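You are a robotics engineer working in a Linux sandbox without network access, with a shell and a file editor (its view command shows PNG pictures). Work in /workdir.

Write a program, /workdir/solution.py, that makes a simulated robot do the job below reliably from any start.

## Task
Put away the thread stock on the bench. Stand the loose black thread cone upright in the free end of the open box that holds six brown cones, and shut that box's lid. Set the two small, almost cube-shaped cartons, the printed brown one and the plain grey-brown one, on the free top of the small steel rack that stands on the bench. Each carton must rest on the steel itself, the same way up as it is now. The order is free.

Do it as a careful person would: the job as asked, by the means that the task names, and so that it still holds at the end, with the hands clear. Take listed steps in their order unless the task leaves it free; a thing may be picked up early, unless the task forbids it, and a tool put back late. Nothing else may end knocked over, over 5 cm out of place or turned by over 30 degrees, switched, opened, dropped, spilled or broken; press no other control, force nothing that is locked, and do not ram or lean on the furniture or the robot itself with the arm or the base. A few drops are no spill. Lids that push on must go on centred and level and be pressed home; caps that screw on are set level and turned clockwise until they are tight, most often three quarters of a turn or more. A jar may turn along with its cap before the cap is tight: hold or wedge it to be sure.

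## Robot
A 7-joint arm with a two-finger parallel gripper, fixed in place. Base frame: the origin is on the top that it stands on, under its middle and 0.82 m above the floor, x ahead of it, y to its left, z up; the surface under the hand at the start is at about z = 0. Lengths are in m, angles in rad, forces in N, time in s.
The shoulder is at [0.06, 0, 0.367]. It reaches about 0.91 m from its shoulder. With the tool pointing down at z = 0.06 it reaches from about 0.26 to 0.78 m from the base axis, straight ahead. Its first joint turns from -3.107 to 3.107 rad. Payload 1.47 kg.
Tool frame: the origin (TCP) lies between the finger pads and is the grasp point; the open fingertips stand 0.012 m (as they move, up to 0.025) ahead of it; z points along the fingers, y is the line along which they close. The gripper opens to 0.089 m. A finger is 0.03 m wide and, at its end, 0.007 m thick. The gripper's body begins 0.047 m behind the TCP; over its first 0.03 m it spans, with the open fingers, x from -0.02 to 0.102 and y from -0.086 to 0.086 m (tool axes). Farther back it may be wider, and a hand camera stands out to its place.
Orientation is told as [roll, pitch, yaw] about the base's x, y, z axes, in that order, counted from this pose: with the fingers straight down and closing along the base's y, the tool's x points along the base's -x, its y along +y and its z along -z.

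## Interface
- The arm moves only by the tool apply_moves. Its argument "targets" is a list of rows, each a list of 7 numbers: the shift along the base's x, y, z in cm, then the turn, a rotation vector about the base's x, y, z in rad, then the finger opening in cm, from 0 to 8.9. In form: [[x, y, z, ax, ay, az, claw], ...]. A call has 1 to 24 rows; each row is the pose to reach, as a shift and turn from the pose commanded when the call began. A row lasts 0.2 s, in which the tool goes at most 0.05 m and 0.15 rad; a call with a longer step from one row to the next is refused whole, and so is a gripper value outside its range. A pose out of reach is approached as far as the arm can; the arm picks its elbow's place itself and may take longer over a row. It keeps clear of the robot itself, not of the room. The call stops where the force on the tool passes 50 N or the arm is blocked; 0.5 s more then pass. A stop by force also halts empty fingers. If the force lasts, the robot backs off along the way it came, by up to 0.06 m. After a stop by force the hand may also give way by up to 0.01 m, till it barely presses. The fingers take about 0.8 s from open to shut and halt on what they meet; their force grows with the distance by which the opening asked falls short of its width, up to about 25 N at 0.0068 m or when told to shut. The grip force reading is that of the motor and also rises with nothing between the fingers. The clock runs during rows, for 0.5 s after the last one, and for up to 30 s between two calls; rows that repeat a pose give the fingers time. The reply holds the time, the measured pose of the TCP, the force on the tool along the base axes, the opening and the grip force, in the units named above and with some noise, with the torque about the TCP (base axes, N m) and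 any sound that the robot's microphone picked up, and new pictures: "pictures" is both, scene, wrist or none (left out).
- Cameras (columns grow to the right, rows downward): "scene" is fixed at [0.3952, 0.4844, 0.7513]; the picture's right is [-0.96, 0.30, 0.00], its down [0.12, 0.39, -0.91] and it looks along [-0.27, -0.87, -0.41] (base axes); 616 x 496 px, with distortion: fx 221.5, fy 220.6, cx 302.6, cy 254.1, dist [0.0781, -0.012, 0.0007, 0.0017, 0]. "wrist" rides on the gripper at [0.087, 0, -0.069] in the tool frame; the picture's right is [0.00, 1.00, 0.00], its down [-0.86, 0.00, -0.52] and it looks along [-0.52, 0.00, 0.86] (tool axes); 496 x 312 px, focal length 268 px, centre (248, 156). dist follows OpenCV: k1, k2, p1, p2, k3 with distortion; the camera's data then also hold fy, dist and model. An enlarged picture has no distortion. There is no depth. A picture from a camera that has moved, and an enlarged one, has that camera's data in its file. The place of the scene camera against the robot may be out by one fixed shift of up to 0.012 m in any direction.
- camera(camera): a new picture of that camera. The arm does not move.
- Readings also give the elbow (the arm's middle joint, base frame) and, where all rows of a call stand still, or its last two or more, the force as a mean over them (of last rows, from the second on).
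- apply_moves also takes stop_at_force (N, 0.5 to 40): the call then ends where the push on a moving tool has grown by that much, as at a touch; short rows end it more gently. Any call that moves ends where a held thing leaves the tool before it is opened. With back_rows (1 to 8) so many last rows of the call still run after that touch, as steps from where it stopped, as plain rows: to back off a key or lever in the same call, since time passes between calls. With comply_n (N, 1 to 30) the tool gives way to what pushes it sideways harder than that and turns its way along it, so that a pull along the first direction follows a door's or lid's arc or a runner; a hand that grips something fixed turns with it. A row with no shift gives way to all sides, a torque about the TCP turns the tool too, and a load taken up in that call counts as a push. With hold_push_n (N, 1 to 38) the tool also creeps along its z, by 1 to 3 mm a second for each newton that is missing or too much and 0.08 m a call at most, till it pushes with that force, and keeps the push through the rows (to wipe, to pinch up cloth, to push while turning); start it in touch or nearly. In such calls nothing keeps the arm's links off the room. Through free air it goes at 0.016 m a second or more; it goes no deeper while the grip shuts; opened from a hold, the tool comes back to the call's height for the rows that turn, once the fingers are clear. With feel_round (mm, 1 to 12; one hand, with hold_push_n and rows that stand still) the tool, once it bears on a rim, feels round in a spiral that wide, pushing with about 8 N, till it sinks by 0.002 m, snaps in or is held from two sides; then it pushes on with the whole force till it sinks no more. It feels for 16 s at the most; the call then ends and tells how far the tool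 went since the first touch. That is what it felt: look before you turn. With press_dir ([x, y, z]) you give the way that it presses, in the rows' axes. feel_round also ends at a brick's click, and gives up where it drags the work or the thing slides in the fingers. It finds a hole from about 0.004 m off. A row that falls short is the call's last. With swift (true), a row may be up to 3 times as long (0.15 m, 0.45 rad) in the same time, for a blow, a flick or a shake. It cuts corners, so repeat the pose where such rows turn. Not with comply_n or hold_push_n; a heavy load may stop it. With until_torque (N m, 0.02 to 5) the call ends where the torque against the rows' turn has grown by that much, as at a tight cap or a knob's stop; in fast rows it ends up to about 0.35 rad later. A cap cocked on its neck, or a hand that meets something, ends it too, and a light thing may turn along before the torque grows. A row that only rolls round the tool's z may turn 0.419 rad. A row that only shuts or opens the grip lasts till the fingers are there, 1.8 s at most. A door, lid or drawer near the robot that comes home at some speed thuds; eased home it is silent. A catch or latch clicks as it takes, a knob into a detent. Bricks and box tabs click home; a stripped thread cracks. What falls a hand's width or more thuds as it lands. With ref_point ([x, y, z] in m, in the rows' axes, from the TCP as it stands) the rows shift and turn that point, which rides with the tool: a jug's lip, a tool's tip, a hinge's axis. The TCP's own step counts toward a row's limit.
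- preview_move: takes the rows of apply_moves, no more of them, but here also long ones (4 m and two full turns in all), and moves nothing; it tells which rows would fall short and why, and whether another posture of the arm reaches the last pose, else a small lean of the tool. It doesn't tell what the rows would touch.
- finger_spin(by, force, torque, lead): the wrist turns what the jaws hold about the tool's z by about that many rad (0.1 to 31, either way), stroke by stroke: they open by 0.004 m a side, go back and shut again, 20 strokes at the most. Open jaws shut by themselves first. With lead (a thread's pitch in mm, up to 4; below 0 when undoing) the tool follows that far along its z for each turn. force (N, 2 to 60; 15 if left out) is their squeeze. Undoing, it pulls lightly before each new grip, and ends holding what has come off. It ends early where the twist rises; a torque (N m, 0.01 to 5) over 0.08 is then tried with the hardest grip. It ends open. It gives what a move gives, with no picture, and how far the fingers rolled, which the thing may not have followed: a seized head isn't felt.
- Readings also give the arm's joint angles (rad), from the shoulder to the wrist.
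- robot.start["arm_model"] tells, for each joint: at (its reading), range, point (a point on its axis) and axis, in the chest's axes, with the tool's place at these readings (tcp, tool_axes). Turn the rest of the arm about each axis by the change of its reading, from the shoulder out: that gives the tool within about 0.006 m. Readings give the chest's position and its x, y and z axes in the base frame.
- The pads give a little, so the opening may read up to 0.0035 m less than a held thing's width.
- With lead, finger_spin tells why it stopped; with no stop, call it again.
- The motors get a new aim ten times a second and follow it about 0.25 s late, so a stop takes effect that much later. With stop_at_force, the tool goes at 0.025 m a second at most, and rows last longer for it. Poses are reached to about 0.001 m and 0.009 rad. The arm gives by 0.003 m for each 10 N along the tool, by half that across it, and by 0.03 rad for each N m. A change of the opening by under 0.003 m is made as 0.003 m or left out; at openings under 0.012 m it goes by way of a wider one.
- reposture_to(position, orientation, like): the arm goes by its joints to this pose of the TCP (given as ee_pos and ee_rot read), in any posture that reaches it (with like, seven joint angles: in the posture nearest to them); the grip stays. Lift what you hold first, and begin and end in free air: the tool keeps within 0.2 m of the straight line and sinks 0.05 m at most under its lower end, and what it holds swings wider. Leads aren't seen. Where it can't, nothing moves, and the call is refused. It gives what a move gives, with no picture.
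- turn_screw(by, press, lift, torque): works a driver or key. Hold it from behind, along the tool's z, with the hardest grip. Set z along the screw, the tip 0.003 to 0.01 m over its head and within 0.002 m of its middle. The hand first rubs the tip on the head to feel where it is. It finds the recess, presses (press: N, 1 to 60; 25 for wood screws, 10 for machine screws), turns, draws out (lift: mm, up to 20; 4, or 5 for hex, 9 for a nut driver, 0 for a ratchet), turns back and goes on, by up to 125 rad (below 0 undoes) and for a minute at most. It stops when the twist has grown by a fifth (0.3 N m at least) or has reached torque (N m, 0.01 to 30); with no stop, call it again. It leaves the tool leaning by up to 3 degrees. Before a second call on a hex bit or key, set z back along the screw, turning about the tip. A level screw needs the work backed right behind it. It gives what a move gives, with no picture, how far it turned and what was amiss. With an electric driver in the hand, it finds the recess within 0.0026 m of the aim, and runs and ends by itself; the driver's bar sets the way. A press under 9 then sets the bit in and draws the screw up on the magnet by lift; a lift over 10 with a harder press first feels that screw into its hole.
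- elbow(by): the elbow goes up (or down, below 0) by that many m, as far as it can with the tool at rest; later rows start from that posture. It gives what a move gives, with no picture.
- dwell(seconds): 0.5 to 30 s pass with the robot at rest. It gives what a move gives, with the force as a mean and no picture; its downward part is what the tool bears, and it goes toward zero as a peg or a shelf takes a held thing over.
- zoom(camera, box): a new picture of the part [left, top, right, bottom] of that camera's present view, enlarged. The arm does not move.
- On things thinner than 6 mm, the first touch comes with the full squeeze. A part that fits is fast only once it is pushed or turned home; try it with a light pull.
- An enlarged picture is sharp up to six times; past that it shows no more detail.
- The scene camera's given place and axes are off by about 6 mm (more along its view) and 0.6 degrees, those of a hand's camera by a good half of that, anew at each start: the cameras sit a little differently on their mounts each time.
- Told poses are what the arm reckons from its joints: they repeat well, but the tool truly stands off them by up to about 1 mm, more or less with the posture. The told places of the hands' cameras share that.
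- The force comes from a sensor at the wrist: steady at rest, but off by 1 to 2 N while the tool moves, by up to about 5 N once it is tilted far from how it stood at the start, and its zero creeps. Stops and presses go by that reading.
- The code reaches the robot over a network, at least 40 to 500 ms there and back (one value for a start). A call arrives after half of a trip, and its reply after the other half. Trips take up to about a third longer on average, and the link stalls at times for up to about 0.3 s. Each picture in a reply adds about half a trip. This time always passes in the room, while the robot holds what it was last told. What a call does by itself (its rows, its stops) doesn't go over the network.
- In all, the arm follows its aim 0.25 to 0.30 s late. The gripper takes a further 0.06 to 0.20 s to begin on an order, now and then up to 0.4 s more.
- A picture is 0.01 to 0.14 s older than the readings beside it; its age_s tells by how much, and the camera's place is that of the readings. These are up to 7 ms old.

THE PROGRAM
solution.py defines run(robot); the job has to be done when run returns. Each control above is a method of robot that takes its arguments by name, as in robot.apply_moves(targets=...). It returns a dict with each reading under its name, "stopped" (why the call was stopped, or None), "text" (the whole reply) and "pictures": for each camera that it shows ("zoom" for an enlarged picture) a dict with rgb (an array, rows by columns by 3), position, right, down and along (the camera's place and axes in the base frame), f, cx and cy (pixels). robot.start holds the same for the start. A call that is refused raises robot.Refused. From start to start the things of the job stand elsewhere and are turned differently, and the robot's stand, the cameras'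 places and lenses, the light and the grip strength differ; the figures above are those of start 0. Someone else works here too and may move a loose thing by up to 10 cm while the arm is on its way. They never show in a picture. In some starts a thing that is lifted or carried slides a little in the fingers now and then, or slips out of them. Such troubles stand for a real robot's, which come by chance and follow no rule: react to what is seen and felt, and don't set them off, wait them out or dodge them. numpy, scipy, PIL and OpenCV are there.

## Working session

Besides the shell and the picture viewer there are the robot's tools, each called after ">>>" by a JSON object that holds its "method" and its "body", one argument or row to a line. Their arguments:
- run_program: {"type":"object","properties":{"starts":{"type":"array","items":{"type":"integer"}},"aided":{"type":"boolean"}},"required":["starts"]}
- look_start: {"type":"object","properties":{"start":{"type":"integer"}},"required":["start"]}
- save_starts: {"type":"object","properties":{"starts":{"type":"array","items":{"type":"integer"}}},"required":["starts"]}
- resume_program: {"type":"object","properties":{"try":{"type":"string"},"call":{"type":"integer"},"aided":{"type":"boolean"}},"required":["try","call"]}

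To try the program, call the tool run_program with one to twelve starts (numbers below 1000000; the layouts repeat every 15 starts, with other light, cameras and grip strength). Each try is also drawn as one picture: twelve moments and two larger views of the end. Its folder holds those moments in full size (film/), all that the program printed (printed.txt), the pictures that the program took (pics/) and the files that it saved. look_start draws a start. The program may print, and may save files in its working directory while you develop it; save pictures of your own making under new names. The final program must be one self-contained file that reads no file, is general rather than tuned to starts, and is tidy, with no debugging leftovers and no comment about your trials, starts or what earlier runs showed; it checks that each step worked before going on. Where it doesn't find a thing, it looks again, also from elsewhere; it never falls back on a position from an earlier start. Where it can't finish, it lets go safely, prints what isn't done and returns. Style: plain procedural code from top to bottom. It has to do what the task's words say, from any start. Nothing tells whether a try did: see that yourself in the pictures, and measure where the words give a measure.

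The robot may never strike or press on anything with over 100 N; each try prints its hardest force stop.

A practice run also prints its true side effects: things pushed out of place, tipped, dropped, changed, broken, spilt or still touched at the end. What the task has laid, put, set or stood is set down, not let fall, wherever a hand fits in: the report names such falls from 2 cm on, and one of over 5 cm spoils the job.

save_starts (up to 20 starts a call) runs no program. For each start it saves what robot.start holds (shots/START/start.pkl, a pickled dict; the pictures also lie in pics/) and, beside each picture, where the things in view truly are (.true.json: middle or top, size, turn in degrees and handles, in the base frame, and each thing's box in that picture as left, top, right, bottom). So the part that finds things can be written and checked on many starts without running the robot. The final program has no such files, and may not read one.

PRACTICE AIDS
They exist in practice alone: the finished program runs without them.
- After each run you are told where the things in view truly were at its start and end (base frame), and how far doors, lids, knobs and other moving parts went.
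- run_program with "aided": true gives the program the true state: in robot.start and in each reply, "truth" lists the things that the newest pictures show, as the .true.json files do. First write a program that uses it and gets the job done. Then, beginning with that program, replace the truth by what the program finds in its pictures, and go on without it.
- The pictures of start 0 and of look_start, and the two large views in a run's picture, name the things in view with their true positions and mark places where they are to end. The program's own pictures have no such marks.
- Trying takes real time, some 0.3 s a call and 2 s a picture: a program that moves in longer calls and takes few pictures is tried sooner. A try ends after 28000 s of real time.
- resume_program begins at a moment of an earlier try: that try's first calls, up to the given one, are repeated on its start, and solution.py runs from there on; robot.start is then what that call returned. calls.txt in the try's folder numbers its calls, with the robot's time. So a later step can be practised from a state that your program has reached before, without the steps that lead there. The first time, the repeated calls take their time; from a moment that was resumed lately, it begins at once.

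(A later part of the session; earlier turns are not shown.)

```bash
cd /workdir; ls; ls dev; wc -l dev/p*.py; cat dev/build.sh; cat dev/ed.py
```

```text
dev
dev_backup1
dev_backup2
dev_backup3
dev_backup4
pics
runs
shots
solution.py
start0
v
build.sh
common.py
d1.py
d10.py
d11.py
d12.py
d13.py
d14.py
d15.py
d16.py
d17.py
d18.py
d19.py
d2.py
d20.py
d21.py
d22.py
d23.py
d24.py
d25.py
d26.py
d27.py
d28.py
d29.py
d3.py
d30.py
d31.py
d32.py
d33.py
d34.py
d4.py
d5.py
d6.py
d7.py
d8.py
d9.py
droptest.py
e_tmp.py
ed.py
ev.py
hand.py
k1.py
lying.pkl
main.py
main_old.py
mc.py
mont.py
motion.py
mount12.npy
mount2.npy
mount3.npy
mount7.npy
nook.py
p1.py
p2.py
p3.py
p4.py
p5.py
prev.py
pv.py
rackslip.py
s0.pkl
s11.pkl
s12.pkl
s14.pkl
s2.pkl
s3.pkl
s7.pkl
scene0.pkl
scene11.pkl
scene12.pkl
scene14.pkl
scene2.pkl
scene3.pkl
scene7.pkl
sl.py
sm.py
t1.py
t2.py
t3.py
tail.py
topple.py
vis0.py
vis1.py
vis2.py
  294 dev/p1.py
  103 dev/p2.py
  248 dev/p3.py
  291 dev/p4.py
  612 dev/p5.py
   25 dev/prev.py
   13 dev/pv.py
 1586 total
cd /workdir/dev; cat p1.py p2.py p3.py p4.py p5.py > main.py
if [ "$1" = final ]; then cp main.py ../solution.py; else cat main.py tail.py > ../solution.py; fi
python3 -m pyflakes main.py 2>/dev/null; python3 -c "import ast;ast.parse(open('/workdir/solution.py').read())"; wc -l main.py
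def sub(f,a,b):
    s=open('/workdir/dev/'+f).read(); assert s.count(a)==1,(f,a,s.count(a)); open('/workdir/dev/'+f,'w').write(s.replace(a,b))
def between(f,a,b,new):
    s=open('/workdir/dev/'+f).read(); i=s.index(a); j=s.index(b,i+1) if b else len(s); open('/workdir/dev/'+f,'w').write(s[:i]+new+s[j:])
```

```bash
cd /workdir; cat dev/p4*.py
```

```text
# ---------------------------------------------------------------- moving

class Setback(Exception):
    """A step did not go as expected, so the bench has to be looked at anew."""


def bearing(point):
    return heading_of(point - SHOULDER)


def faces_bench(point):
    return BEARING_RANGE[0] < bearing(point) < BEARING_RANGE[1]


def shifted(pose, shift):
    return pose[0] + shift, pose[1]


def backed(pose, distance):
    """The pose drawn back along the fingers."""
    return shifted(pose, -pose[1][:, 2] * distance)


def between(stations):
    """The stations of a way that keeps its orientation, with poses in between."""
    return [(point, a[1]) for a, b in zip(stations, stations[1:])
            for point in np.linspace(a[0], b[0], 2 + int(np.linalg.norm(b[0] - a[0]) / 0.025))]


def overreach(pose, spare=0.0):
    """By how much a pose puts the wrist too near to the shoulder or too far from it."""
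    wrist = backed(pose, WRIST_BACK)[0] - SHOULDER
    along = wrist @ pose[1][:, 2]
    distance = np.hypot(along, np.sqrt(max(wrist @ wrist - along ** 2, 0.0)) - WRIST_OFFSET)
    return max(0.0, WRIST_RANGE[0] + spare - distance, distance - WRIST_RANGE[1] + spare)


def posture(pose):
    """The joint angles that give a pose with the elbow straight over the line to the wrist."""
    x, y, z = pose[1].T
    rolls = np.linspace(-np.pi, np.pi, 241)
    offsets = np.outer(np.cos(rolls), x) - np.outer(np.sin(rolls), y)
    wrists = pose[0] - WRIST_BACK * z - WRIST_OFFSET * offsets - SHOULDER
    bearings, distances = np.arctan2(wrists[:, 1], wrists[:, 0]), np.linalg.norm(wrists, axis=1)
    rise, sink = (np.arccos(np.clip((a ** 2 + distances ** 2 - b ** 2) / (2 * a * distances), -1, 1))
                  for a, b in ((UPPER_ARM, FOREARM), (FOREARM, UPPER_ARM)))
    elevations = np.arcsin(wrists[:, 2] / distances)
    shoulders, slopes = np.pi / 2 - UPPER_ARM_SKEW - elevations - rise, elevations - sink - FOREARM_SKEW
    forearms = np.column_stack([np.cos(slopes) * np.cos(bearings), np.cos(slopes) * np.sin(bearings), np.sin(slopes)])
    hinges, lefts = np.cross(offsets, z), np.column_stack([-np.sin(bearings), np.cos(bearings), 0 * bearings])
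    twists = np.arctan2((np.cross(lefts, hinges) * forearms).sum(1), (lefts * hinges).sum(1))
    bends = np.arctan2((forearms * offsets).sum(1), forearms @ z)
    k = np.argmin(abs((forearms * hinges).sum(1)) + 0.03 * abs(twists) + 0.1 * np.maximum(-bends, 0))
    elbow = np.pi / 2 - shoulders[k] - slopes[k]
    return np.array([bearings[k], shoulders[k], 0.0, elbow, twists[k], bends[k], rolls[k]])


def into_reach(pose):
    """The pose, moved toward the arm's axis or away from it as far as needed to be reached."""
    step = level(bearing(pose[0])) * (0.004 if apart(pose[0], SHOULDER) < 0.35 else -0.004)
    return next((moved for moved in (shifted(pose, step * k) for k in range(100)) if not overreach(moved)), pose)


def to_polar(pose, roll_near, loaded):
    """Radius, bearing, height, roll and tilt of a pose about the arm's axis; with a load the tilt rolls along."""
    back, angle = -pose[1][:, 2], bearing(pose[0])
    side = np.cross(UP, back)
    tilt = side * np.arctan2(np.linalg.norm(side), back[2]) / max(np.linalg.norm(side), 1e-9)
    roll = roll_near + wrap(heading_of(turn(-tilt) @ pose[1][:, 0]) - angle - roll_near)
    tilt_x, tilt_y, _ = turn(-UP * (angle + roll * loaded)) @ tilt
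    return np.array([apart(pose[0], SHOULDER), angle, pose[0][2], roll, tilt_x, tilt_y])


def from_polar(polar, loaded):
    radius, angle, z, roll, tilt_x, tilt_y = polar
    tilt = turn(UP * (angle + roll * loaded)) @ [tilt_x, tilt_y, 0.0]
    return at_height(SHOULDER, z) + radius * level(angle), turn(tilt) @ hand_axes(angle + roll)


def record(job, reply):
    job["reading"] = reply
    job["pose"] = np.array(reply["ee_pos"]), Rotation.from_euler("xyz", reply["ee_rot"]).as_matrix() @ ZERO_ORIENTATION
    return reply


def pose_gap(a, b):
    """How far two poses are apart; a turn counts as the way that it takes the camera."""
    return max(np.linalg.norm(a[0] - b[0]), 0.13 * np.linalg.norm(a[1] - b[1]))


def send(job, poses, **options):
    """One call that passes through these poses."""
    position, axes = job["pose"]
    rows = [[*((point - position) * 100), *Rotation.from_matrix(turned @ axes.T).as_rotvec(), job["opening"] * 100]
            for point, turned in poses]
    return record(job, job["robot"].apply_moves(targets=np.array(rows).tolist(), **options))


def paced(path, speed):
    """The path cut into rows of 0.2 s, with a soft start and end."""
    points = np.array([point for point, _ in path])
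    turns = Rotation.from_matrix([axes for _, axes in path])
    times = np.cumsum(np.append(0, 1e-6 + np.maximum(np.linalg.norm(np.diff(points, axis=0), axis=1) / speed,
                                                     (turns[1:] * turns[:-1].inv()).magnitude() / 0.6)))
    shares = np.concatenate([[0.35], np.ones(int(np.ceil(times[-1] / 0.2))), [0.35]])
    ticks = np.minimum(np.cumsum(shares) / shares.sum() * times[-1], times[-1])
    return list(zip(np.column_stack([np.interp(ticks, times, column) for column in points.T]),
                    Slerp(times, turns)(ticks).as_matrix()))


def follow(job, path, speed, **options):
    """Go along a path; returns why the arm was stopped, or None."""
    poses, hitches = paced([job["pose"]] + path, speed), 0
    while poses:
        rows = poses[:22]
        stopped = send(job, rows, **options)["stopped"]
        check_grip(job)
        if not stopped and np.linalg.norm(job["pose"][0] - rows[-1][0]) < 0.005:
            poses = poses[len(rows):]
            continue
        hitches += 1
        if stopped or hitches > 2:
            return stopped or "the arm fell short"
        reached = np.argmin([pose_gap(job["pose"], row) for row in rows])
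        poses = paced([job["pose"]] + (poses[reached + 1:] or poses[-1:]), speed)
    return None


def move(job, path, speed, **options):
    """Go along a path that should be free; if it is not, note the way back and blame the grasp being tried."""
    start = job["pose"]
    stopped = follow(job, path, speed, **options)
    if stopped:
        job["way back"].insert(0, start)
        job["failed poses"] += job["grasp tried"]
        raise Setback(stopped)


def feel_down(job, z, force):
    """Go straight down to height z at most; returns whether something was met."""
    stopped = follow(job, [(at_height(job["pose"][0], z), job["pose"][1])], 0.015, stop_at_force=force)
    return "force" in (stopped or "")


def set_opening(job, opening):
    if abs(opening - job["opening"]) > 1e-4:
        job["opening"] = opening
        send(job, [job["pose"]] * 2)


def check_grip(job):
    """Notice when the thing in the hand is gone."""
    held, reading = job["held"], job["reading"]
    if held and (reading["grip_force"] < 3 or reading["grip_width"] < held["least width"]):
        job["held"], job["last seen"][held["name"]] = None, job["pose"][0]
        raise Setback(f"the {held['name']} is not between the fingers")


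def twist(job):
    return abs(job["reading"]["joint angles"][2])


def untwist(job):
    """Bring the elbow back upright; rows let it wander toward the joints' ends."""
    before = np.inf
    while 0.2 < twist(job) < before - 0.05:
        (position, axes), joints, before = job["pose"], np.array(job["reading"]["joint angles"]), twist(job)
        change = posture(job["pose"]) - joints
        joints = np.clip(joints + change * min(1.0, 0.6 / abs(change).max()), -3.0, 3.0)
        orientation = Rotation.from_matrix(axes @ ZERO_ORIENTATION).as_euler("xyz")
        with suppress(job["robot"].Refused):
            record(job, job["robot"].reposture_to(position=position.tolist(), orientation=orientation.tolist(),
                                                  like=joints.tolist()))
        check_grip(job)


def cramping(pose):
    """By how much the wrist is too near the arm's axis to rise without the elbow folding back onto the mast."""
    return max(FOLD_RADIUS - apart(backed(pose, WRIST_BACK)[0], SHOULDER), 0.0)


def in_nook(pose):
    """Whether the hand is low and cramped on the side where the mast stands behind the elbow."""
    return pose[0][2] < 0.3 and bearing(pose[0]) < 0 and cramping(pose) > 0.015


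def raised(polar, z, loaded):
    """A polar pose raised to height z; an empty hand also leans outward against cramping."""
    rise = max(z - polar[2], 0.0)
    lean = 0.0 if loaded else cramping(from_polar(polar, False)) / WRIST_BACK * min(rise / 0.15, 1.0)
    return polar + [0.0, 0.0, rise, 0.0, 0.0, lean]


def legs_at(start, end, z, swings, loaded):
    """The way between two polar poses that crosses over at height z: rise, draw in, swing, reach out, sink."""
    inner = [raised(np.append(np.clip(polar[0], *SWING_RADII), polar[1:]), z, loaded) for polar in (start, end)]
    arc = np.linspace(*inner, swings + 1) if swings else []
    stations = [start, raised(start, z, loaded), *arc, raised(end, z, loaded), end]
    return [[into_reach(from_polar(polar, loaded)) for polar in np.linspace(a, b, 16)]
            for a, b in zip(stations, stations[1:])]


def surroundings(job):
    """What is in the way of the hand, and the points of the hand with its load."""
    held = job["held"]
    return (obstacles(job["scene"], held and held["name"]),
            np.vstack([hand_points(job["opening"])] + ([held["points"]] if held else [])))


def route(job, goal):
    """The legs of the lowest way to a pose that leaves enough room, each with its clearance; a load stays level."""
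    fields, points = surroundings(job)
    loaded = bool(job["held"])
    start = to_polar(job["pose"], -job["reading"]["joint angles"][6], loaded)
    end = to_polar(goal, -posture(goal)[6], loaded)
    needed = int(np.ceil(abs(end[1] - start[1]) / 0.6))
    for swings in (0, 1) if needed < 2 else (needed,):
        ways = []
        for z in np.arange(min(start[2], end[2], 0.59), 0.6, 0.02):
            legs = legs_at(start, end, z, swings, loaded)
            lack = max(min(0.014, clearance(fields, points, shifted(pose, UP * 0.6))) - clearance(fields, points, pose)
                       for leg in legs[1:-1] for pose in leg)
            ways.append((lack, legs))
            if lack <= 0:
                break
        legs = min(ways, key=lambda way: way[0])[1]
        legs[-1].append(goal)
        rooms = [min(clearance(fields, points, pose) for pose in leg) for leg in legs]
        if min(rooms[1:-1]) >= 0:
            return list(zip(legs, rooms))
    raise Setback("there is no clear way")


def way_aside(job, pose):
    """The stations of the lowest and shortest free way out of a nook to where the hand can rise, and its room."""
    fields, points = surroundings(job)
    for lift, distance, angle in product((0.0, 0.02, 0.04), np.arange(0.02, 0.37, 0.02), np.arange(24) * np.pi / 12):
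        way = [pose, shifted(pose, UP * lift), shifted(pose, UP * lift + level(angle) * distance)]
        if not cramping(way[-1]) and faces_bench(way[-1][0]):
            room = np.clip(clearance(fields, points, way[1]), 0.0, 0.01)
            if all(clearance(fields, points, passed) >= room and not overreach(passed)
                   for passed in between(way[1:] + [shifted(way[-1], UP * 0.2)])):
                return way, room
    return [], 0.0


def pass_along(job, path, room):
    """Go along a path, by touch if its room is short."""
    if room < 0.01:
        move(job, path, 0.025, stop_at_force=8)
    else:
        move(job, path, 0.13 if job["held"] else 0.2)


def cross_to(job, goal):
    """Go to a pose round the arm's axis, in steps while the arm twists; a load sinks by touch."""
    legs = route(job, goal)
    for number, (leg, room) in enumerate(legs):
        crossing = 0 < number < len(legs) - 1
        while leg and pose_gap(job["pose"], leg[-1]) > 0.004:
            if crossing:
                untwist(job)
            tilts = np.linalg.norm(leg[-1][1][:, 2] - job["pose"][1][:, 2]) > 0.5
            count = 4 if crossing and (tilts or twist(job) > 0.2) else len(leg)
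            pass_along(job, leg[:count], 0.0 if job["held"] and number == len(legs) - 1 else room)
            leg = leg[count:]
        if number == len(legs) - 2:
            untwist(job)


def travel(job, goal):
    """Go to a pose; a nook is left and entered from the side."""
    far = apart(job["pose"][0], goal[0]) > 0.05
    (leaving, room), (entering, room_there) = (way_aside(job, pose) if far and in_nook(pose) else ([], 0.0)
                                               for pose in (job["pose"], goal))
    if leaving:
        pass_along(job, leaving[1:], room)
    cross_to(job, entering[-1] if entering else goal)
    if entering:
        pass_along(job, entering[-2::-1], room_there)


def look(job):
    """A view from the hand camera, once the arm stands still."""
    picture = send(job, [job["pose"]], pictures="wrist")["pictures"]["wrist"]
    position, axes = job["pose"]
    hiding = [block_points(*block, 1.0) for block in finger_blocks(job["reading"]["grip_width"])]
    hiding += [job["held"]["points"]] if job["held"] else []
    return make_view(picture, job["mount"], [position + points @ axes.T for points in hiding])
```

```bash
cd /workdir; cat dev/p5.py
```

```text
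# ---------------------------------------------------------------- surveying

def look_from(job, poses):
    """Views from those of these poses that the hand can take up in free air."""
    fields, views = obstacles(job["scene"]), []
    set_opening(job, 0.0)
    for pose in map(into_reach, poses):
        if clearance(fields, hand_points(0.0), pose) >= 0.02:
            travel(job, pose)
            views.append(look(job))
    if len(views) < 3:
        raise Setback("there is no room to look from")
    return views


def sweep(job, low, high):
    """Views down on the bench along two arcs between these bearings, from other places each time."""
    low, high = np.clip([low, high], *BEARING_RANGE)
    angles = np.linspace(low, high, int(np.ceil((high - low) / 0.3)) + 1 + job["surveys"] // 3)
    places = [(SWING_RADII[1], angle, -np.pi / 2) for angle in angles]
    places += [(0.28, angle, np.pi / 2) for angle in angles[::-1]]
    z = 0.565 - 0.015 * job["surveys"]
    return look_from(job, [(at_height(SHOULDER, z) + radius * level(angle), hand_axes(angle + roll, -0.4))
                           for radius, angle, roll in places])


def look_round(job, point, variant=0):
    """Views of one place from six sides; each variant has viewpoints of its own."""
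    inner = np.clip(apart(point, SHOULDER) - 0.15, 0.3, 0.52)
    z = 0.5 + max(point[2] - 0.1, 0.0) / 2 + 0.02 * (variant % 2)
    poses = []
    for outward, side in ((0.0, -1), (0.0, 0), (0.0, 1), (0.1, 1), (0.1, 0), (0.1, -1)):
        angle = np.clip(bearing(point), *BEARING_RANGE) + side * (0.12 - 0.02 * (variant % 3)) / (inner + outward)
        camera = at_height(SHOULDER, z) + (inner + outward) * level(angle)
        aim = turn(level(angle - np.pi / 2) * 0.5 * np.arctan2((point - camera) @ level(angle), z - point[2]))
        axes = aim @ hand_axes(angle + np.copysign(np.pi / 2, bearing(point)), 0.1 - CAMERA_TILT)
        poses.append((camera - axes @ CAMERA, axes))
    return look_from(job, poses)


def find_things(job, views, heights, names):
    """Note where the views show these things; None for those that they do not show."""
    scene = job["scene"]
    scene.update(dict.fromkeys(names))
    for name in names:
        if name == "rack":
            scene[name] = find_rack(views, heights)
        elif name == "box":
            scene[name] = find_box(views)
        elif name == CONE:
            scene[name] = find_cone(views, scene)
            if scene[name] is None and name in job["last seen"]:
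                scene[name] = find_lying_cone(views, scene, job["last seen"][name], 0.2, 0.65)
        else:
            scene[name] = find_carton(views, heights, scene, name)
        if scene[name]:
            job["last seen"][name] = scene[name]["top"]
            if name == CONE:
                scene["other cones"] += find_other_cones(views, scene)


def survey(job):
    """Look over the bench about the hand, on later calls all of it, and map it with the things not yet found."""
    scene, here = job["scene"], bearing(job["pose"][0])
    missing = [name for name in THINGS if scene[name] is None]
    job["surveys"] += 1
    low, high = (here - 1.25, here + 1.25) if job["surveys"] == 1 else BEARING_RANGE
    views = sweep(job, low, high)
    job["mount"] = calibrate(views, job["mount"])
    find_things(job, views, measure_heights(views), [name for name in missing if name in ("rack", "box")])
    if scene["rack"] and not low + 0.5 < bearing(scene["rack"]["top"]) < high - 0.5:
        views += sweep(job, *(bearing(scene["rack"]["top"]) + np.array([-0.6, 0.6])))
    if scene["box"] and ("box" in missing or CONE in missing):
        views += look_round(job, scene["box"]["top"], job["surveys"] - 1)
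    heights = measure_heights(views)
    scene["bench"], scene["bare spots"] = bench_colour(views, heights), bare_spots(heights)
    find_things(job, views, heights, missing)
    scene["clutter"] = clutter_heights(scene, heights)


def look_again(job, names, variant):
    """Find these things anew about the places where they were last."""
    names = [name for name in names if name in job["last seen"]]
    views = [view for name in names for view in look_round(job, job["last seen"][name], variant)]
    if views:
        find_things(job, views, measure_heights(views), names)


def locate(job, names):
    """Make sure that the places of these things are known."""
    for _ in range(2):
        if job["surveys"] < SURVEYS and not all(job["scene"][name] for name in names):
            survey(job)
    for name in names:
        if job["scene"][name] is None:
            raise Setback(f"the {name} was not found")


def confirm_outline(job, view, thing, outlines):
    """The thing's top as a close view shows it, if it is still there; a place found again outweighs a like shape."""
    here = find_rectangle([view], thing["top"], outlines, 0.008, thing["angle"], 0.1)
    anywhere = fit_rectangle([view], thing["top"], np.radians(np.arange(0, 180, 3)), outlines, 0.1, 0.0015)
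    found_again = any(apart(thing["top"], place) < 0.008 for place in job["doubted places"])
    if here["score"] < 0.25 or here["score"] < anywhere["score"] - 0.05 and not found_again:
        job["doubted places"].append(thing["top"])
        raise Setback("it does not stand where it should")
    return here


def confirm_tube(view, top, reach):
    """The top of the cone's tube as a close view shows it, if it stands within reach of this place."""
    tubes = [point for point, _ in find_tubes([view], make_grid(top, reach + 0.025, 0.0005), top[2], True)
             if apart(point, top) < reach]
    if not tubes:
        raise Setback(f"the {CONE} does not stand where it should")
    return tubes[0]


def confirm_cone(job, view):
    """The cone's top as a close view shows it, if it still stands or lies where it was found."""
    cone = job["scene"][CONE]
    if not is_lying(cone):
        return confirm_tube(view, cone["top"], 0.012)
    seen = find_lying_cone([view], job["scene"], cone["top"], 0.02, 0.4)
    if seen is None or abs(np.sin(seen["angle"] - cone["angle"])) > 0.25:
        raise Setback(f"the {CONE} does not lie where it should")
    across = level(cone["angle"] + np.pi / 2)
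    return cone["top"] + across * ((seen["top"] - cone["top"]) @ across)


# ---------------------------------------------------------------- choosing hand poses

def rating(job, fields, points, poses):
    """How well these poses suit: their clearance, less what they ask of the arm; under HOPELESS if they will not do."""
    twist, bend, roll = posture(poses[0])[4:]
    strain = max(6 * overreach(pose) + 0.2 * overreach(pose, 0.025) for pose in poses)
    strain += 0.001 * abs(roll) + 0.02 * max(0.0, abs(roll) - EASY_ROLL) + 0.02 * max(0.0, abs(twist) - 1.6)
    strain += 0.05 * np.hypot(*poses[0][1][:2, 2]) * max(0.0, 0.4 - bend)
    strain += 0.02 * sum(np.linalg.norm(poses[0][0] - point) < 0.015 and np.linalg.norm(poses[0][1] - axes) < 0.3
                         for point, axes in job["failed poses"])
    room = min(clearance(fields, points, pose) for pose in poses) if strain < 0.2 else -1.0
    return (min(room, 0.016) if room >= 0 else -0.06) + 0.1 * room - strain


def with_ways(pose):
    """A grasp, with the way to it along the fingers and the way straight up from it."""
    return [backed(pose, d) for d in np.linspace(0, 0.15, 7)] + [shifted(pose, UP * d) for d in (0.04, 0.08, 0.13)]


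def best_plan(plans):
    """The plan whose first item, its rating, is highest."""
    return max(plans, key=lambda plan: plan[0])


def best_pose(job, fields, points, options):
    """(rating, pose) of the best of these (pose, handicap)."""
    return best_plan((rating(job, fields, points, with_ways(pose)) - handicap, pose) for pose, handicap in options)


def in_hand(pose, points):
    return (points - pose[0]) @ pose[1]


def carton_points(carton, size, depth):
    """Points on a block of this size from a carton's top down to this depth."""
    points = block_points((-size[0] / 2, -size[1] / 2, -depth), (size[0] / 2, size[1] / 2, 0.0), 0.012)
    return carton["top"] + points @ turn(UP * carton["angle"]).T


def cone_points(cone):
    """Points on the black cone as it stands or lies."""
    profile = (0.0, CONE_RADIUS), (0.035, 0.019), (0.072, 0.016), (CONE_HEIGHT, TUBE_RADIUS)
    points = np.array([radius * level(angle) + UP * (z - CONE_HEIGHT / 2)
                       for angle in np.arange(12) * np.pi / 6 for z, radius in profile])
    if is_lying(cone):
        return at_height(cone["top"], LYING_HEIGHT) + points @ turn(level(cone["angle"] + np.pi / 2) * LYING_TILT).T
    return cone["top"] + points - UP * CONE_HEIGHT / 2


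def is_lying(cone):
    return "angle" in cone


def lean_of(pose):
    return np.arcsin(-pose[1][2, 0])


def cone_grip_point(top):
    return top - UP * (CONE_HEIGHT - CONE_GRASP_HEIGHT)


def plan_cone_grasp(job, fields, lean):
    point = cone_grip_point(job["scene"][CONE]["top"])
    options = [((point, hand_axes(heading, lean)), 0.0) for heading in np.radians(np.arange(0, 360, 15))]
    return best_pose(job, fields, hand_points(CONE_OPENING), options)


def plan_cone_place(job, fields, lean):
    box = job["scene"]["box"]
    middle = at_height(box["top"], BOX_FLOOR + CONE_GRASP_HEIGHT) + box["free_way"] * np.mean(box["free_span"])
    options = [((middle + box["front"] * shift, hand_axes(heading_of(box["front"]) + angle, lean)),
                0.1 * abs(shift) + 0.0005 * abs(angle))
               for shift in (0.0, 0.007, 0.014) for angle in np.radians(np.arange(-180, 180, 15))]
    return best_pose(job, fields, hand_points(CONE_OPENING), options)


def plan_cone(job):
    """(rating, grasp) that suits both the cone's place and the box; the hand keeps its lean between them."""
    fields = obstacles(job["scene"], CONE)
    plans = []
    for lean in np.arange(-0.5, 0.51, 0.1):
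        (taking, grasp), (putting, _) = plan_cone_grasp(job, fields, lean), plan_cone_place(job, fields, lean)
        plans.append((min(taking, putting) + 0.2 * (taking + putting) - 0.004 * abs(lean), grasp))
    return best_plan(plans)


def plan_cone_rescue(job):
    """(rating, grasp, lean to set it down with) for a cone that lies or is too far off to go straight into the box."""
    cone, fields = job["scene"][CONE], obstacles(job["scene"], CONE)
    if not is_lying(cone):
        return best_plan((*plan_cone_grasp(job, fields, lean), lean) for lean in np.arange(-0.8, 0.61, 0.1))
    plans, axis = [], level(cone["angle"])
    fingers = np.vstack([hand_points(CONE_WIDTH), hand_points(LYING_OPENING)])
    for side, lean, cant in product((1, -1), np.arange(-1.05, 0.66, 0.1), (0.0, -0.15, 0.15, -0.25, 0.25, -0.35, 0.35)):
        axes, up = turn(axis * cant) @ hand_axes(heading_of(side * axis), lean), turn(axis * cant) @ UP
        above = (0.0045 - (fingers @ axes[2]).min() - LYING_HEIGHT) / up[2]
        grasp = at_height(cone["top"], LYING_HEIGHT) + up * above, axes
        score = rating(job, fields, hand_points(LYING_OPENING), with_ways(grasp)) - 0.02 * abs(cant) - 0.004 * abs(lean)
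        upright = lean - side * LYING_TILT
        release = np.clip(upright, -1.0, 0.6)
        if above < 0.023:
            rights = abs(upright - release) < 0.15
            plans.append((score + 0.03 * rights, grasp, release if rights else lean))
    return best_plan(plans)


def plan_cone_parking(job, lean):
    """A pose with this lean that sets the held cone on a wide bare part of the bench, handy for the next grasp."""
    scene, points = job["scene"], job["held"]["own points"]
    fields, hand = obstacles(scene, CONE), hand_points(LYING_OPENING)
    z = -(points @ hand_axes(0.0, lean)[2]).min()
    spots = sorted(((0.3 * apart(spot, scene["box"]["top"]) - room, spot) for spot, room in scene["bare spots"]
                    if 0.4 < apart(spot, SHOULDER) < 0.62 and faces_bench(spot)),
                   key=lambda spot: spot[0])
    if not spots:
        raise Setback("there is no bare spot on the bench")
    options = []
    for (crowding, spot), heading in product(spots[:16], np.radians(np.arange(0, 360, 20))):
        axis, handicap = hand_axes(heading, lean) @ (points[3::4] - points[::4]).mean(0), 0.02 * crowding
        if axis[2] < CONE_HEIGHT / 2:
            handicap -= rating(job, fields, hand, with_ways((at_height(spot, 0.04), hand_axes(heading_of(axis), 0.55))))
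        options.append(((at_height(spot, z), hand_axes(heading, lean)), handicap))
    around = block_points((-0.05, -0.05, 0.03 - z), (0.05, 0.05, 0.05 - z), 0.02) @ hand_axes(0.0, lean)
    return best_pose(job, fields, np.vstack([hand, around]), options)[1]


def carton_opening(name):
    return min(OPEN, CARTONS[name]["size"][1] + 0.013)


def way_in(grasp, sidestep):
    """The stations on the way to a grasp; a sidestep leads in under the rack's edge."""
    outside = shifted(grasp, sidestep)
    first = backed(outside, 0.115 if in_nook(outside) else 0.15)
    return [first, backed(outside, 0.075)] + [backed(grasp, 0.07)] * bool(sidestep.any()) + [grasp]


def way_out(grasp, sidestep=0.0, retreat=0.0):
    """The stations on the way up from a grasp, short if it is high; a retreat leads out from under the rack."""
    lift = 0.12 if grasp[0][2] < 0.25 else SLIDE + 0.025
    return [shifted(grasp, shift) for shift in (UP * 0.02, UP * 0.02 + sidestep, UP * lift + sidestep + retreat)]


def plan_retreat(rack, fields, points):
    """The least shift after which these points rise past the rack's edge."""
    shifts = [way * distance for distance in np.arange(0.0, 0.08, 0.01) for way in (rack["front"], rack["open_way"])]
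    return max(shifts, key=lambda shift: min(0.01, *(clearance(fields, points, (shift + UP * z, np.eye(3)))
                                                     for z in np.arange(0.12, 0.33, 0.04))))


def carton_holds(carton, leans=(0.0,), shifts=(0.0,), depths=(CARTON_GRASP_DEPTH,), cants=(0.0,)):
    """(pose, handicap) of holds across a carton's narrow way; the best are upright, in its middle and deep."""
    headings, holds = carton["angle"] + np.array([0, np.pi]), []
    for heading, lean, shift, depth, cant in product(headings, leans, shifts, depths, cants):
        point = carton["top"] + level(heading) * shift + UP * (TOP_SAG - depth)
        handicap = 0.012 * abs(lean) + 0.4 * abs(shift) + 0.4 * (CARTON_GRASP_DEPTH - depth) + 0.06 * abs(cant)
        holds.append(((point, turn(level(heading) * cant) @ hand_axes(heading, lean)), handicap))
    return holds


def plan_carton(job, name):
    """(rating, grasp, sidestep, retreat) for lifting a carton."""
    kind, carton, rack = CARTONS[name], job["scene"][name], job["scene"]["rack"]
    fields, hand = obstacles(job["scene"], name), hand_points(carton_opening(name))
    core, plans = carton_points(carton, np.array(kind["size"]) - 0.02, 0.05), []
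    for sidestep in np.outer(SIDESTEPS, rack["front"]):
        retreat = plan_retreat(rack, fields, carton_points(carton, kind["size"], 0.05) + sidestep)
        for grasp, handicap in carton_holds(carton, np.arange(-0.5, 0.51, 0.1), np.arange(-0.02, 0.021, 0.01)):
            way = [grasp] + way_out(grasp, sidestep, retreat)
            way.append(shifted(way[-1], UP * max(0.0, rack["top"][2] + 0.05 - way[-1][0][2])))
            score = min(rating(job, fields, hand, between(way_in(grasp, sidestep)[::-1])),
                        rating(job, fields, np.vstack([hand, in_hand(grasp, core)]), between(way)))
            plans.append((score - handicap - 0.1 * np.linalg.norm(sidestep), grasp, sidestep, retreat))
        if max(plan[0] for plan in plans) > 0.005:
            break
    return best_plan(plans)


def plan_carton_drag(job, name):
    """(rating, pinch, sidestep, shift) for a carton in a nook: any light hold, and a way to drag it to more room."""
    carton, rack = job["scene"][name], job["scene"]["rack"]
    fields, hand = obstacles(job["scene"], name), hand_points(carton_opening(name))
    holds = carton_holds(carton, leans=np.arange(-0.75, 0.76, 0.15), shifts=np.arange(-0.048, 0.049, 0.016),
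                         depths=(0.0, 0.012), cants=np.arange(-0.2, 0.21, 0.1))
    holds = [(pinch, handicap) for pinch, handicap in holds if clearance(fields, hand, pinch) >= 0]
    if not holds:
        return -1.0, None, None, None
    score, pinch, sidestep = best_plan(
        (rating(job, fields, hand, between(way_in(pinch, sidestep)[::-1])) - handicap / 4, pinch, sidestep)
        for pinch, handicap in holds for sidestep in np.outer(SIDESTEPS, rack["front"]))
    load = np.vstack([hand, in_hand(pinch, carton_points(carton, np.array(CARTONS[name]["size"]) - 0.008, 0.05))])
    drags = []
    for angle, distance in product(np.arange(24) * np.pi / 12, (0.02, 0.04, 0.07, 0.1)):
        shift = level(angle) * distance
        end = shifted(pinch, shift)
        dragging = min(rating(job, fields, load, between([pinch, end])[1:]),
                       rating(job, fields, hand, between([end, backed(end, 0.1)])))
        moved = carton | {"top": carton["top"] + shift}
        lifting, _ = best_pose(job, fields, hand, carton_holds(moved, leans=(0.0, -0.3, 0.3)))
        drags.append((2 * min(dragging, 0.0) + lifting - 0.05 * distance, shift))
    dragging, shift = best_plan(drags)
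    return min(score, dragging / 2), pinch, sidestep, shift


def plan_carton_place(job, name):
    """(pose, carton's top) for the held carton on the rack: at the back if that is free, else in front."""
    kind, rack, grasp = CARTONS[name], job["scene"]["rack"], job["held"]["grasp"]
    carton = job["scene"][name]
    points = np.vstack([hand_points(carton_opening(name)), in_hand(grasp, carton_points(carton, kind["size"], 0.05))])
    offset = (grasp[0] - carton["top"]) @ grasp[1]
    tops = [rack["top"] + rack["front"] * slot + rack["open_way"] * 0.008 + UP * (kind["height"] - TOP_SAG)
            for slot in RACK_SLOTS]
    turns = [hand_axes(heading_of(side * rack["open_way"]), lean_of(grasp)) for side in (1, -1)]
    options = [((top + axes @ offset, axes), 0.025 * number + 0.002 * np.linalg.norm(axes - grasp[1]))
               for number, top in enumerate(tops) for axes in turns]
    _, place = best_pose(job, obstacles(job["scene"], name), points, options)
    return place, place[0] - place[1] @ offset


def plan_lid_sweep(job):
    """The path on which the shut fingertips swing the lid over, from behind it to the box's rim."""
    box = job["scene"]["box"]
    fields = obstacles(job["scene"] | {"box": None})
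    angles = np.linspace(min(box["lid"] + 0.45, 2.35), 0.2, 16)
    tips = [on_lid(box, angle + 0.1, 0.085) - box["front"] * 0.012 * np.sin(angle) for angle in angles]
    tips = [tips[0] - box["front"] * 0.02] + tips[1:-1] + [on_lid(box, 0.0, 0.085) + UP * 0.028]
    paths = []
    for shift in (0.0, -0.04, 0.04, -0.08, 0.08):
        for lean in np.arange(-0.4, 0.41, 0.1):
            for side in (1, -1):
                axes = turn(level(bearing(box["top"]) + np.pi / 2) * lean) @ hand_axes(heading_of(side * box["front"]))
                path = [backed((tip + box["free_way"] * shift, axes), fingertip_reach(0.0)) for tip in tips]
                path = [shifted(path[0], UP * 0.08)] + path
                score = rating(job, fields, hand_points(0.0), path[:2] + path[5::4] + [shifted(path[-1], -UP * 0.03)])
                paths.append((score - 0.05 * abs(shift) - 0.02 * abs(lean) + 0.002 * side, path))
    return best_plan(paths)[1]


# ---------------------------------------------------------------- the job

def reach_to(job, station):
    """Go on toward a grasp, stopping at the first touch, and remember the way back."""
    start = job["pose"]
    move(job, [station], 0.025, stop_at_force=4)
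    job["way back"].insert(0, start)


def take_up(job, name, width, squeeze, points, way):
    """Close on a thing of this width and shape, check that it is held and lift it along this way."""
    grasp, opening = job["pose"], job["opening"]
    set_opening(job, width - squeeze)
    job["held"] = {"name": name, "least width": width - 0.012, "opening": opening, "grasp": grasp, "way": way,
                   "own points": in_hand(grasp, points),
                   "points": in_hand(grasp, np.vstack([points, points - UP * SLIDE]))}
    check_grip(job)
    move(job, way, 0.08)
    job["way back"] = []


def let_go(job):
    """Open the fingers as wide as they came and rise from the thing."""
    held, job["held"] = job["held"], None
    job["last seen"][held["name"]] = job["pose"][0]
    set_opening(job, held["opening"])
    move(job, [shifted(job["pose"], UP * 0.07)], 0.05)


def set_down(job, place):
    """Lower what is held by touch until it stands at this pose, and let go."""
    touched = feel_down(job, place[0][2] - 0.018, 3)
    if not touched or job["pose"][0][2] > place[0][2] + SLIDE + 0.005:
        job["failed poses"].append(place)
        raise Setback(f"the {job['held']['name']} did not come to rest at the expected height")
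    let_go(job)


def confirm_box(job, view):
    """Check the box's place in a close view; returns by how much it had to be corrected."""
    box = job["scene"]["box"]
    shift = confirm_outline(job, view, box, box_outlines())["top"] - box["top"]
    box["top"] = box["top"] + shift
    return shift


def take_cone(job, grasp):
    cone, job["grasp tried"] = job["scene"][CONE], [grasp]
    set_opening(job, LYING_OPENING if is_lying(cone) else CONE_OPENING)
    travel(job, backed(grasp, 0.15))
    for distance in (0.07, 0.0):
        top = confirm_cone(job, look(job))
        grasp, cone["top"] = shifted(grasp, top - cone["top"]), top
        reach_to(job, backed(grasp, distance))
    take_up(job, CONE, CONE_WIDTH, 0.018, cone_points(cone), way_out(job["pose"]))


def rescue_cone(job):
    """Bring the cone to a bare part of the bench, upright if the grasp allows it, and find it there."""
    score, grasp, lean = plan_cone_rescue(job)
    if score < HOPELESS:
        raise Setback(f"no grasp reaches the {CONE}")
    take_cone(job, grasp)
    place = plan_cone_parking(job, lean)
    travel(job, shifted(place, UP * (SLIDE + 0.04)))
    set_down(job, place)
    look_again(job, (CONE,), 0)
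    locate(job, (CONE,))


def stow_cone(job):
    """Stand the black cone in the free end of the box."""
    scene = job["scene"]
    locate(job, ("box", CONE))
    for _ in range(3):
        score, grasp = (-1.0, None) if is_lying(scene[CONE]) else plan_cone(job)
        if score > HOPELESS / 2:
            break
        if in_free_end(scene["box"], scene[CONE]["top"]) and not is_lying(scene[CONE]):
            return
        rescue_cone(job)
    else:
        raise Setback(f"no grasp takes the {CONE} into the box")
    take_cone(job, grasp)

    _, place = plan_cone_place(job, obstacles(scene, CONE), lean_of(grasp))
    travel(job, shifted(place, UP * 0.15))
    place = shifted(place, confirm_box(job, look(job)))
    move(job, [shifted(place, UP * 0.135)], 0.08)
    set_down(job, place)
    move(job, [shifted(place, UP * 0.11), backed(shifted(place, UP * 0.05), 0.1)], 0.08)
    view = look(job)
    confirm_box(job, view)
    scene[CONE]["top"] = confirm_tube(view, at_height(place[0], BOX_FLOOR + CONE_HEIGHT), 0.02)


def shut_lid(job):
    """Swing the lid over and press it home."""
    box = job["scene"]["box"]
    path = plan_lid_sweep(job)
    set_opening(job, 0.0)
    travel(job, path[0])
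    move(job, path[1:2], 0.025, stop_at_force=4)
    move(job, path[2:], 0.05)
    tip_drop = -(hand_points(0.0) @ path[-1][1].T)[:, 2].min()
    for force in (15, 25, 38):
        touched = feel_down(job, BOX_RIM + tip_drop - 0.02, force)
        if job["pose"][0][2] - tip_drop < BOX_RIM + 0.004:
            break
    move(job, [shifted(job["pose"], UP * 0.05), backed(shifted(job["pose"], UP * 0.05), 0.08)], 0.08)
    views = [look(job)]
    move(job, [shifted(job["pose"], box["free_way"] * 0.06)], 0.1)
    views.append(look(job))
    z, _ = surface_height(views, on_lid(box, 0.0, 0.09), box["angle"], (0.22, 0.02), 0.015)
    if not touched or z > BOX_RIM + 0.006:
        raise Setback("the lid is not down")
    box["lid"] = 0.0


def rests_on_rack(scene, name):
    kind, carton, rack = CARTONS[name], scene[name], scene["rack"]
    outline = corners(carton["top"], carton["angle"], kind["size"])
    return (abs(carton["top"][2] - kind["height"] - rack["top"][2]) < 0.01
            and all(within(rack, RACK_FREE_SIZE, corner) for corner in outline))


def reach_carton(job, name, grasp, sidestep):
    """Bring the open fingers round a carton, correcting the grasp by close views."""
    carton, job["grasp tried"] = job["scene"][name], [grasp]
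    set_opening(job, carton_opening(name))
    travel(job, way_in(grasp, sidestep)[0])
    for station in range(1, len(way_in(grasp, sidestep))):
        seen = confirm_outline(job, look(job), carton, CARTONS[name]["outlines"])
        correction = turn(UP * (seen["angle"] - carton["angle"]))
        grasp = seen["top"] + correction @ (grasp[0] - carton["top"]), correction @ grasp[1]
        carton.update(seen)
        reach_to(job, way_in(grasp, sidestep)[station])


def drag_carton(job, name):
    """Draw a carton out of a nook along the bench, if any hold reaches it, and find it again."""
    score, pinch, sidestep, shift = plan_carton_drag(job, name)
    if score > HOPELESS:
        reach_carton(job, name, pinch, sidestep)
        set_opening(job, CARTONS[name]["size"][1] - CARTON_SQUEEZE)
        follow(job, [shifted(job["pose"], shift + UP * 0.002)], 0.025, stop_at_force=8)
        job["way back"], job["last seen"][name] = [], job["pose"][0]
        set_opening(job, carton_opening(name))
        move(job, [backed(job["pose"], 0.1)], 0.025, stop_at_force=8)
        look_again(job, (name,), 0)
        locate(job, (name,))


def shelve_carton(job, name):
    """Set a carton on the rack's free top."""
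    scene, kind = job["scene"], CARTONS[name]
    locate(job, ("rack", name))
    score, grasp, sidestep, retreat = plan_carton(job, name)
    if score < HOPELESS:
        if rests_on_rack(scene, name):
            return
        drag_carton(job, name)
        _, grasp, sidestep, retreat = plan_carton(job, name)
    carton = scene[name]
    reach_carton(job, name, grasp, sidestep)
    take_up(job, name, kind["size"][1], CARTON_SQUEEZE, carton_points(carton, kind["size"], kind["height"]),
            way_out(job["pose"], sidestep, retreat))

    place, top = plan_carton_place(job, name)
    travel(job, shifted(place, UP * (SLIDE + 0.025)))
    set_down(job, place)
    move(job, [backed(shifted(place, UP * 0.04), 0.08)], 0.08)
    carton.update(top=top, angle=heading_of(place[1][:, 0]))
    carton.update(confirm_outline(job, look(job), carton, kind["outlines"]))


def clear_hand(job):
    """After a setback: draw back, and return what is held to where it stood."""
    way, job["way back"] = job["way back"], []
    rise = 0.03 if job["held"] else 0.1
    if in_nook(job["pose"]):
        rise = np.clip(NOOK_HEIGHT - job["pose"][0][2], 0.0, rise)
    follow(job, way or [into_reach(shifted(job["pose"], UP * rise))], 0.025, stop_at_force=15)
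    if job["held"]:
        _, low, *above = job["held"]["way"]
        travel(job, above[-1])
        move(job, above[::-1], 0.08)
        follow(job, [low, shifted(low, -UP * 0.032)], 0.015, stop_at_force=3)
        let_go(job)


def recover(job, name, attempt):
    """Get ready to try a step anew; a box whose lid hides the cones keeps its known place."""
    clear_hand(job)
    box = job["scene"]["box"]
    look_again(job, {CONE: ("box", CONE), LID: ("box",)}.get(name, (name,)), attempt)
    if name == LID and (job["scene"]["box"] is None or apart(job["scene"]["box"]["top"], box["top"]) > 0.15):
        job["scene"]["box"], job["last seen"]["box"] = box, box["top"]


def persist(job, name, step, *arguments):
    """Carry out a step, anew after each setback; returns whether it got done."""
    troubles = Setback, job["robot"].Refused
    for attempt in range(TRIES):
        job["grasp tried"] = []
        try:
            if attempt or job["held"]:
                recover(job, name, attempt)
            step(job, *arguments)
            return True
        except troubles as trouble:
            print(f"{name}: {trouble}")
    with suppress(*troubles):
        clear_hand(job)
    with suppress(*troubles):
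        if job["held"] and feel_down(job, 0.02, 3):
            let_go(job)
    return False


def easier_first(job):
    """The cartons' names; taking the one with more room first makes room for the other."""
    scene = job["scene"]
    return sorted(CARTONS, key=lambda name: -plan_carton(job, name)[0] if scene[name] and scene["rack"] else 2.0)


def run(robot):
    scene = dict.fromkeys(THINGS)
    scene.update({"other cones": [], "bare spots": [], "clutter": np.zeros(ROOM["shape"], np.float32)})
    job = {"robot": robot, "scene": scene, "opening": OPEN, "mount": np.zeros(6), "held": None, "surveys": 0,
           "last seen": {}, "doubted places": [], "way back": [], "grasp tried": [], "failed poses": []}
    record(job, robot.start)

    done = {CONE: persist(job, CONE, stow_cone)}
    done[LID] = done[CONE] and persist(job, LID, shut_lid)
    for name in easier_first(job):
        done[name] = persist(job, name, shelve_carton, name)

    with suppress(Setback, robot.Refused):
        follow(job, [into_reach(shifted(job["pose"], UP * 0.05))], 0.1)
    left = [name for name in done if not done[name]]
    print("Not done: " + ", ".join(left) if left else "The job is done.")
```

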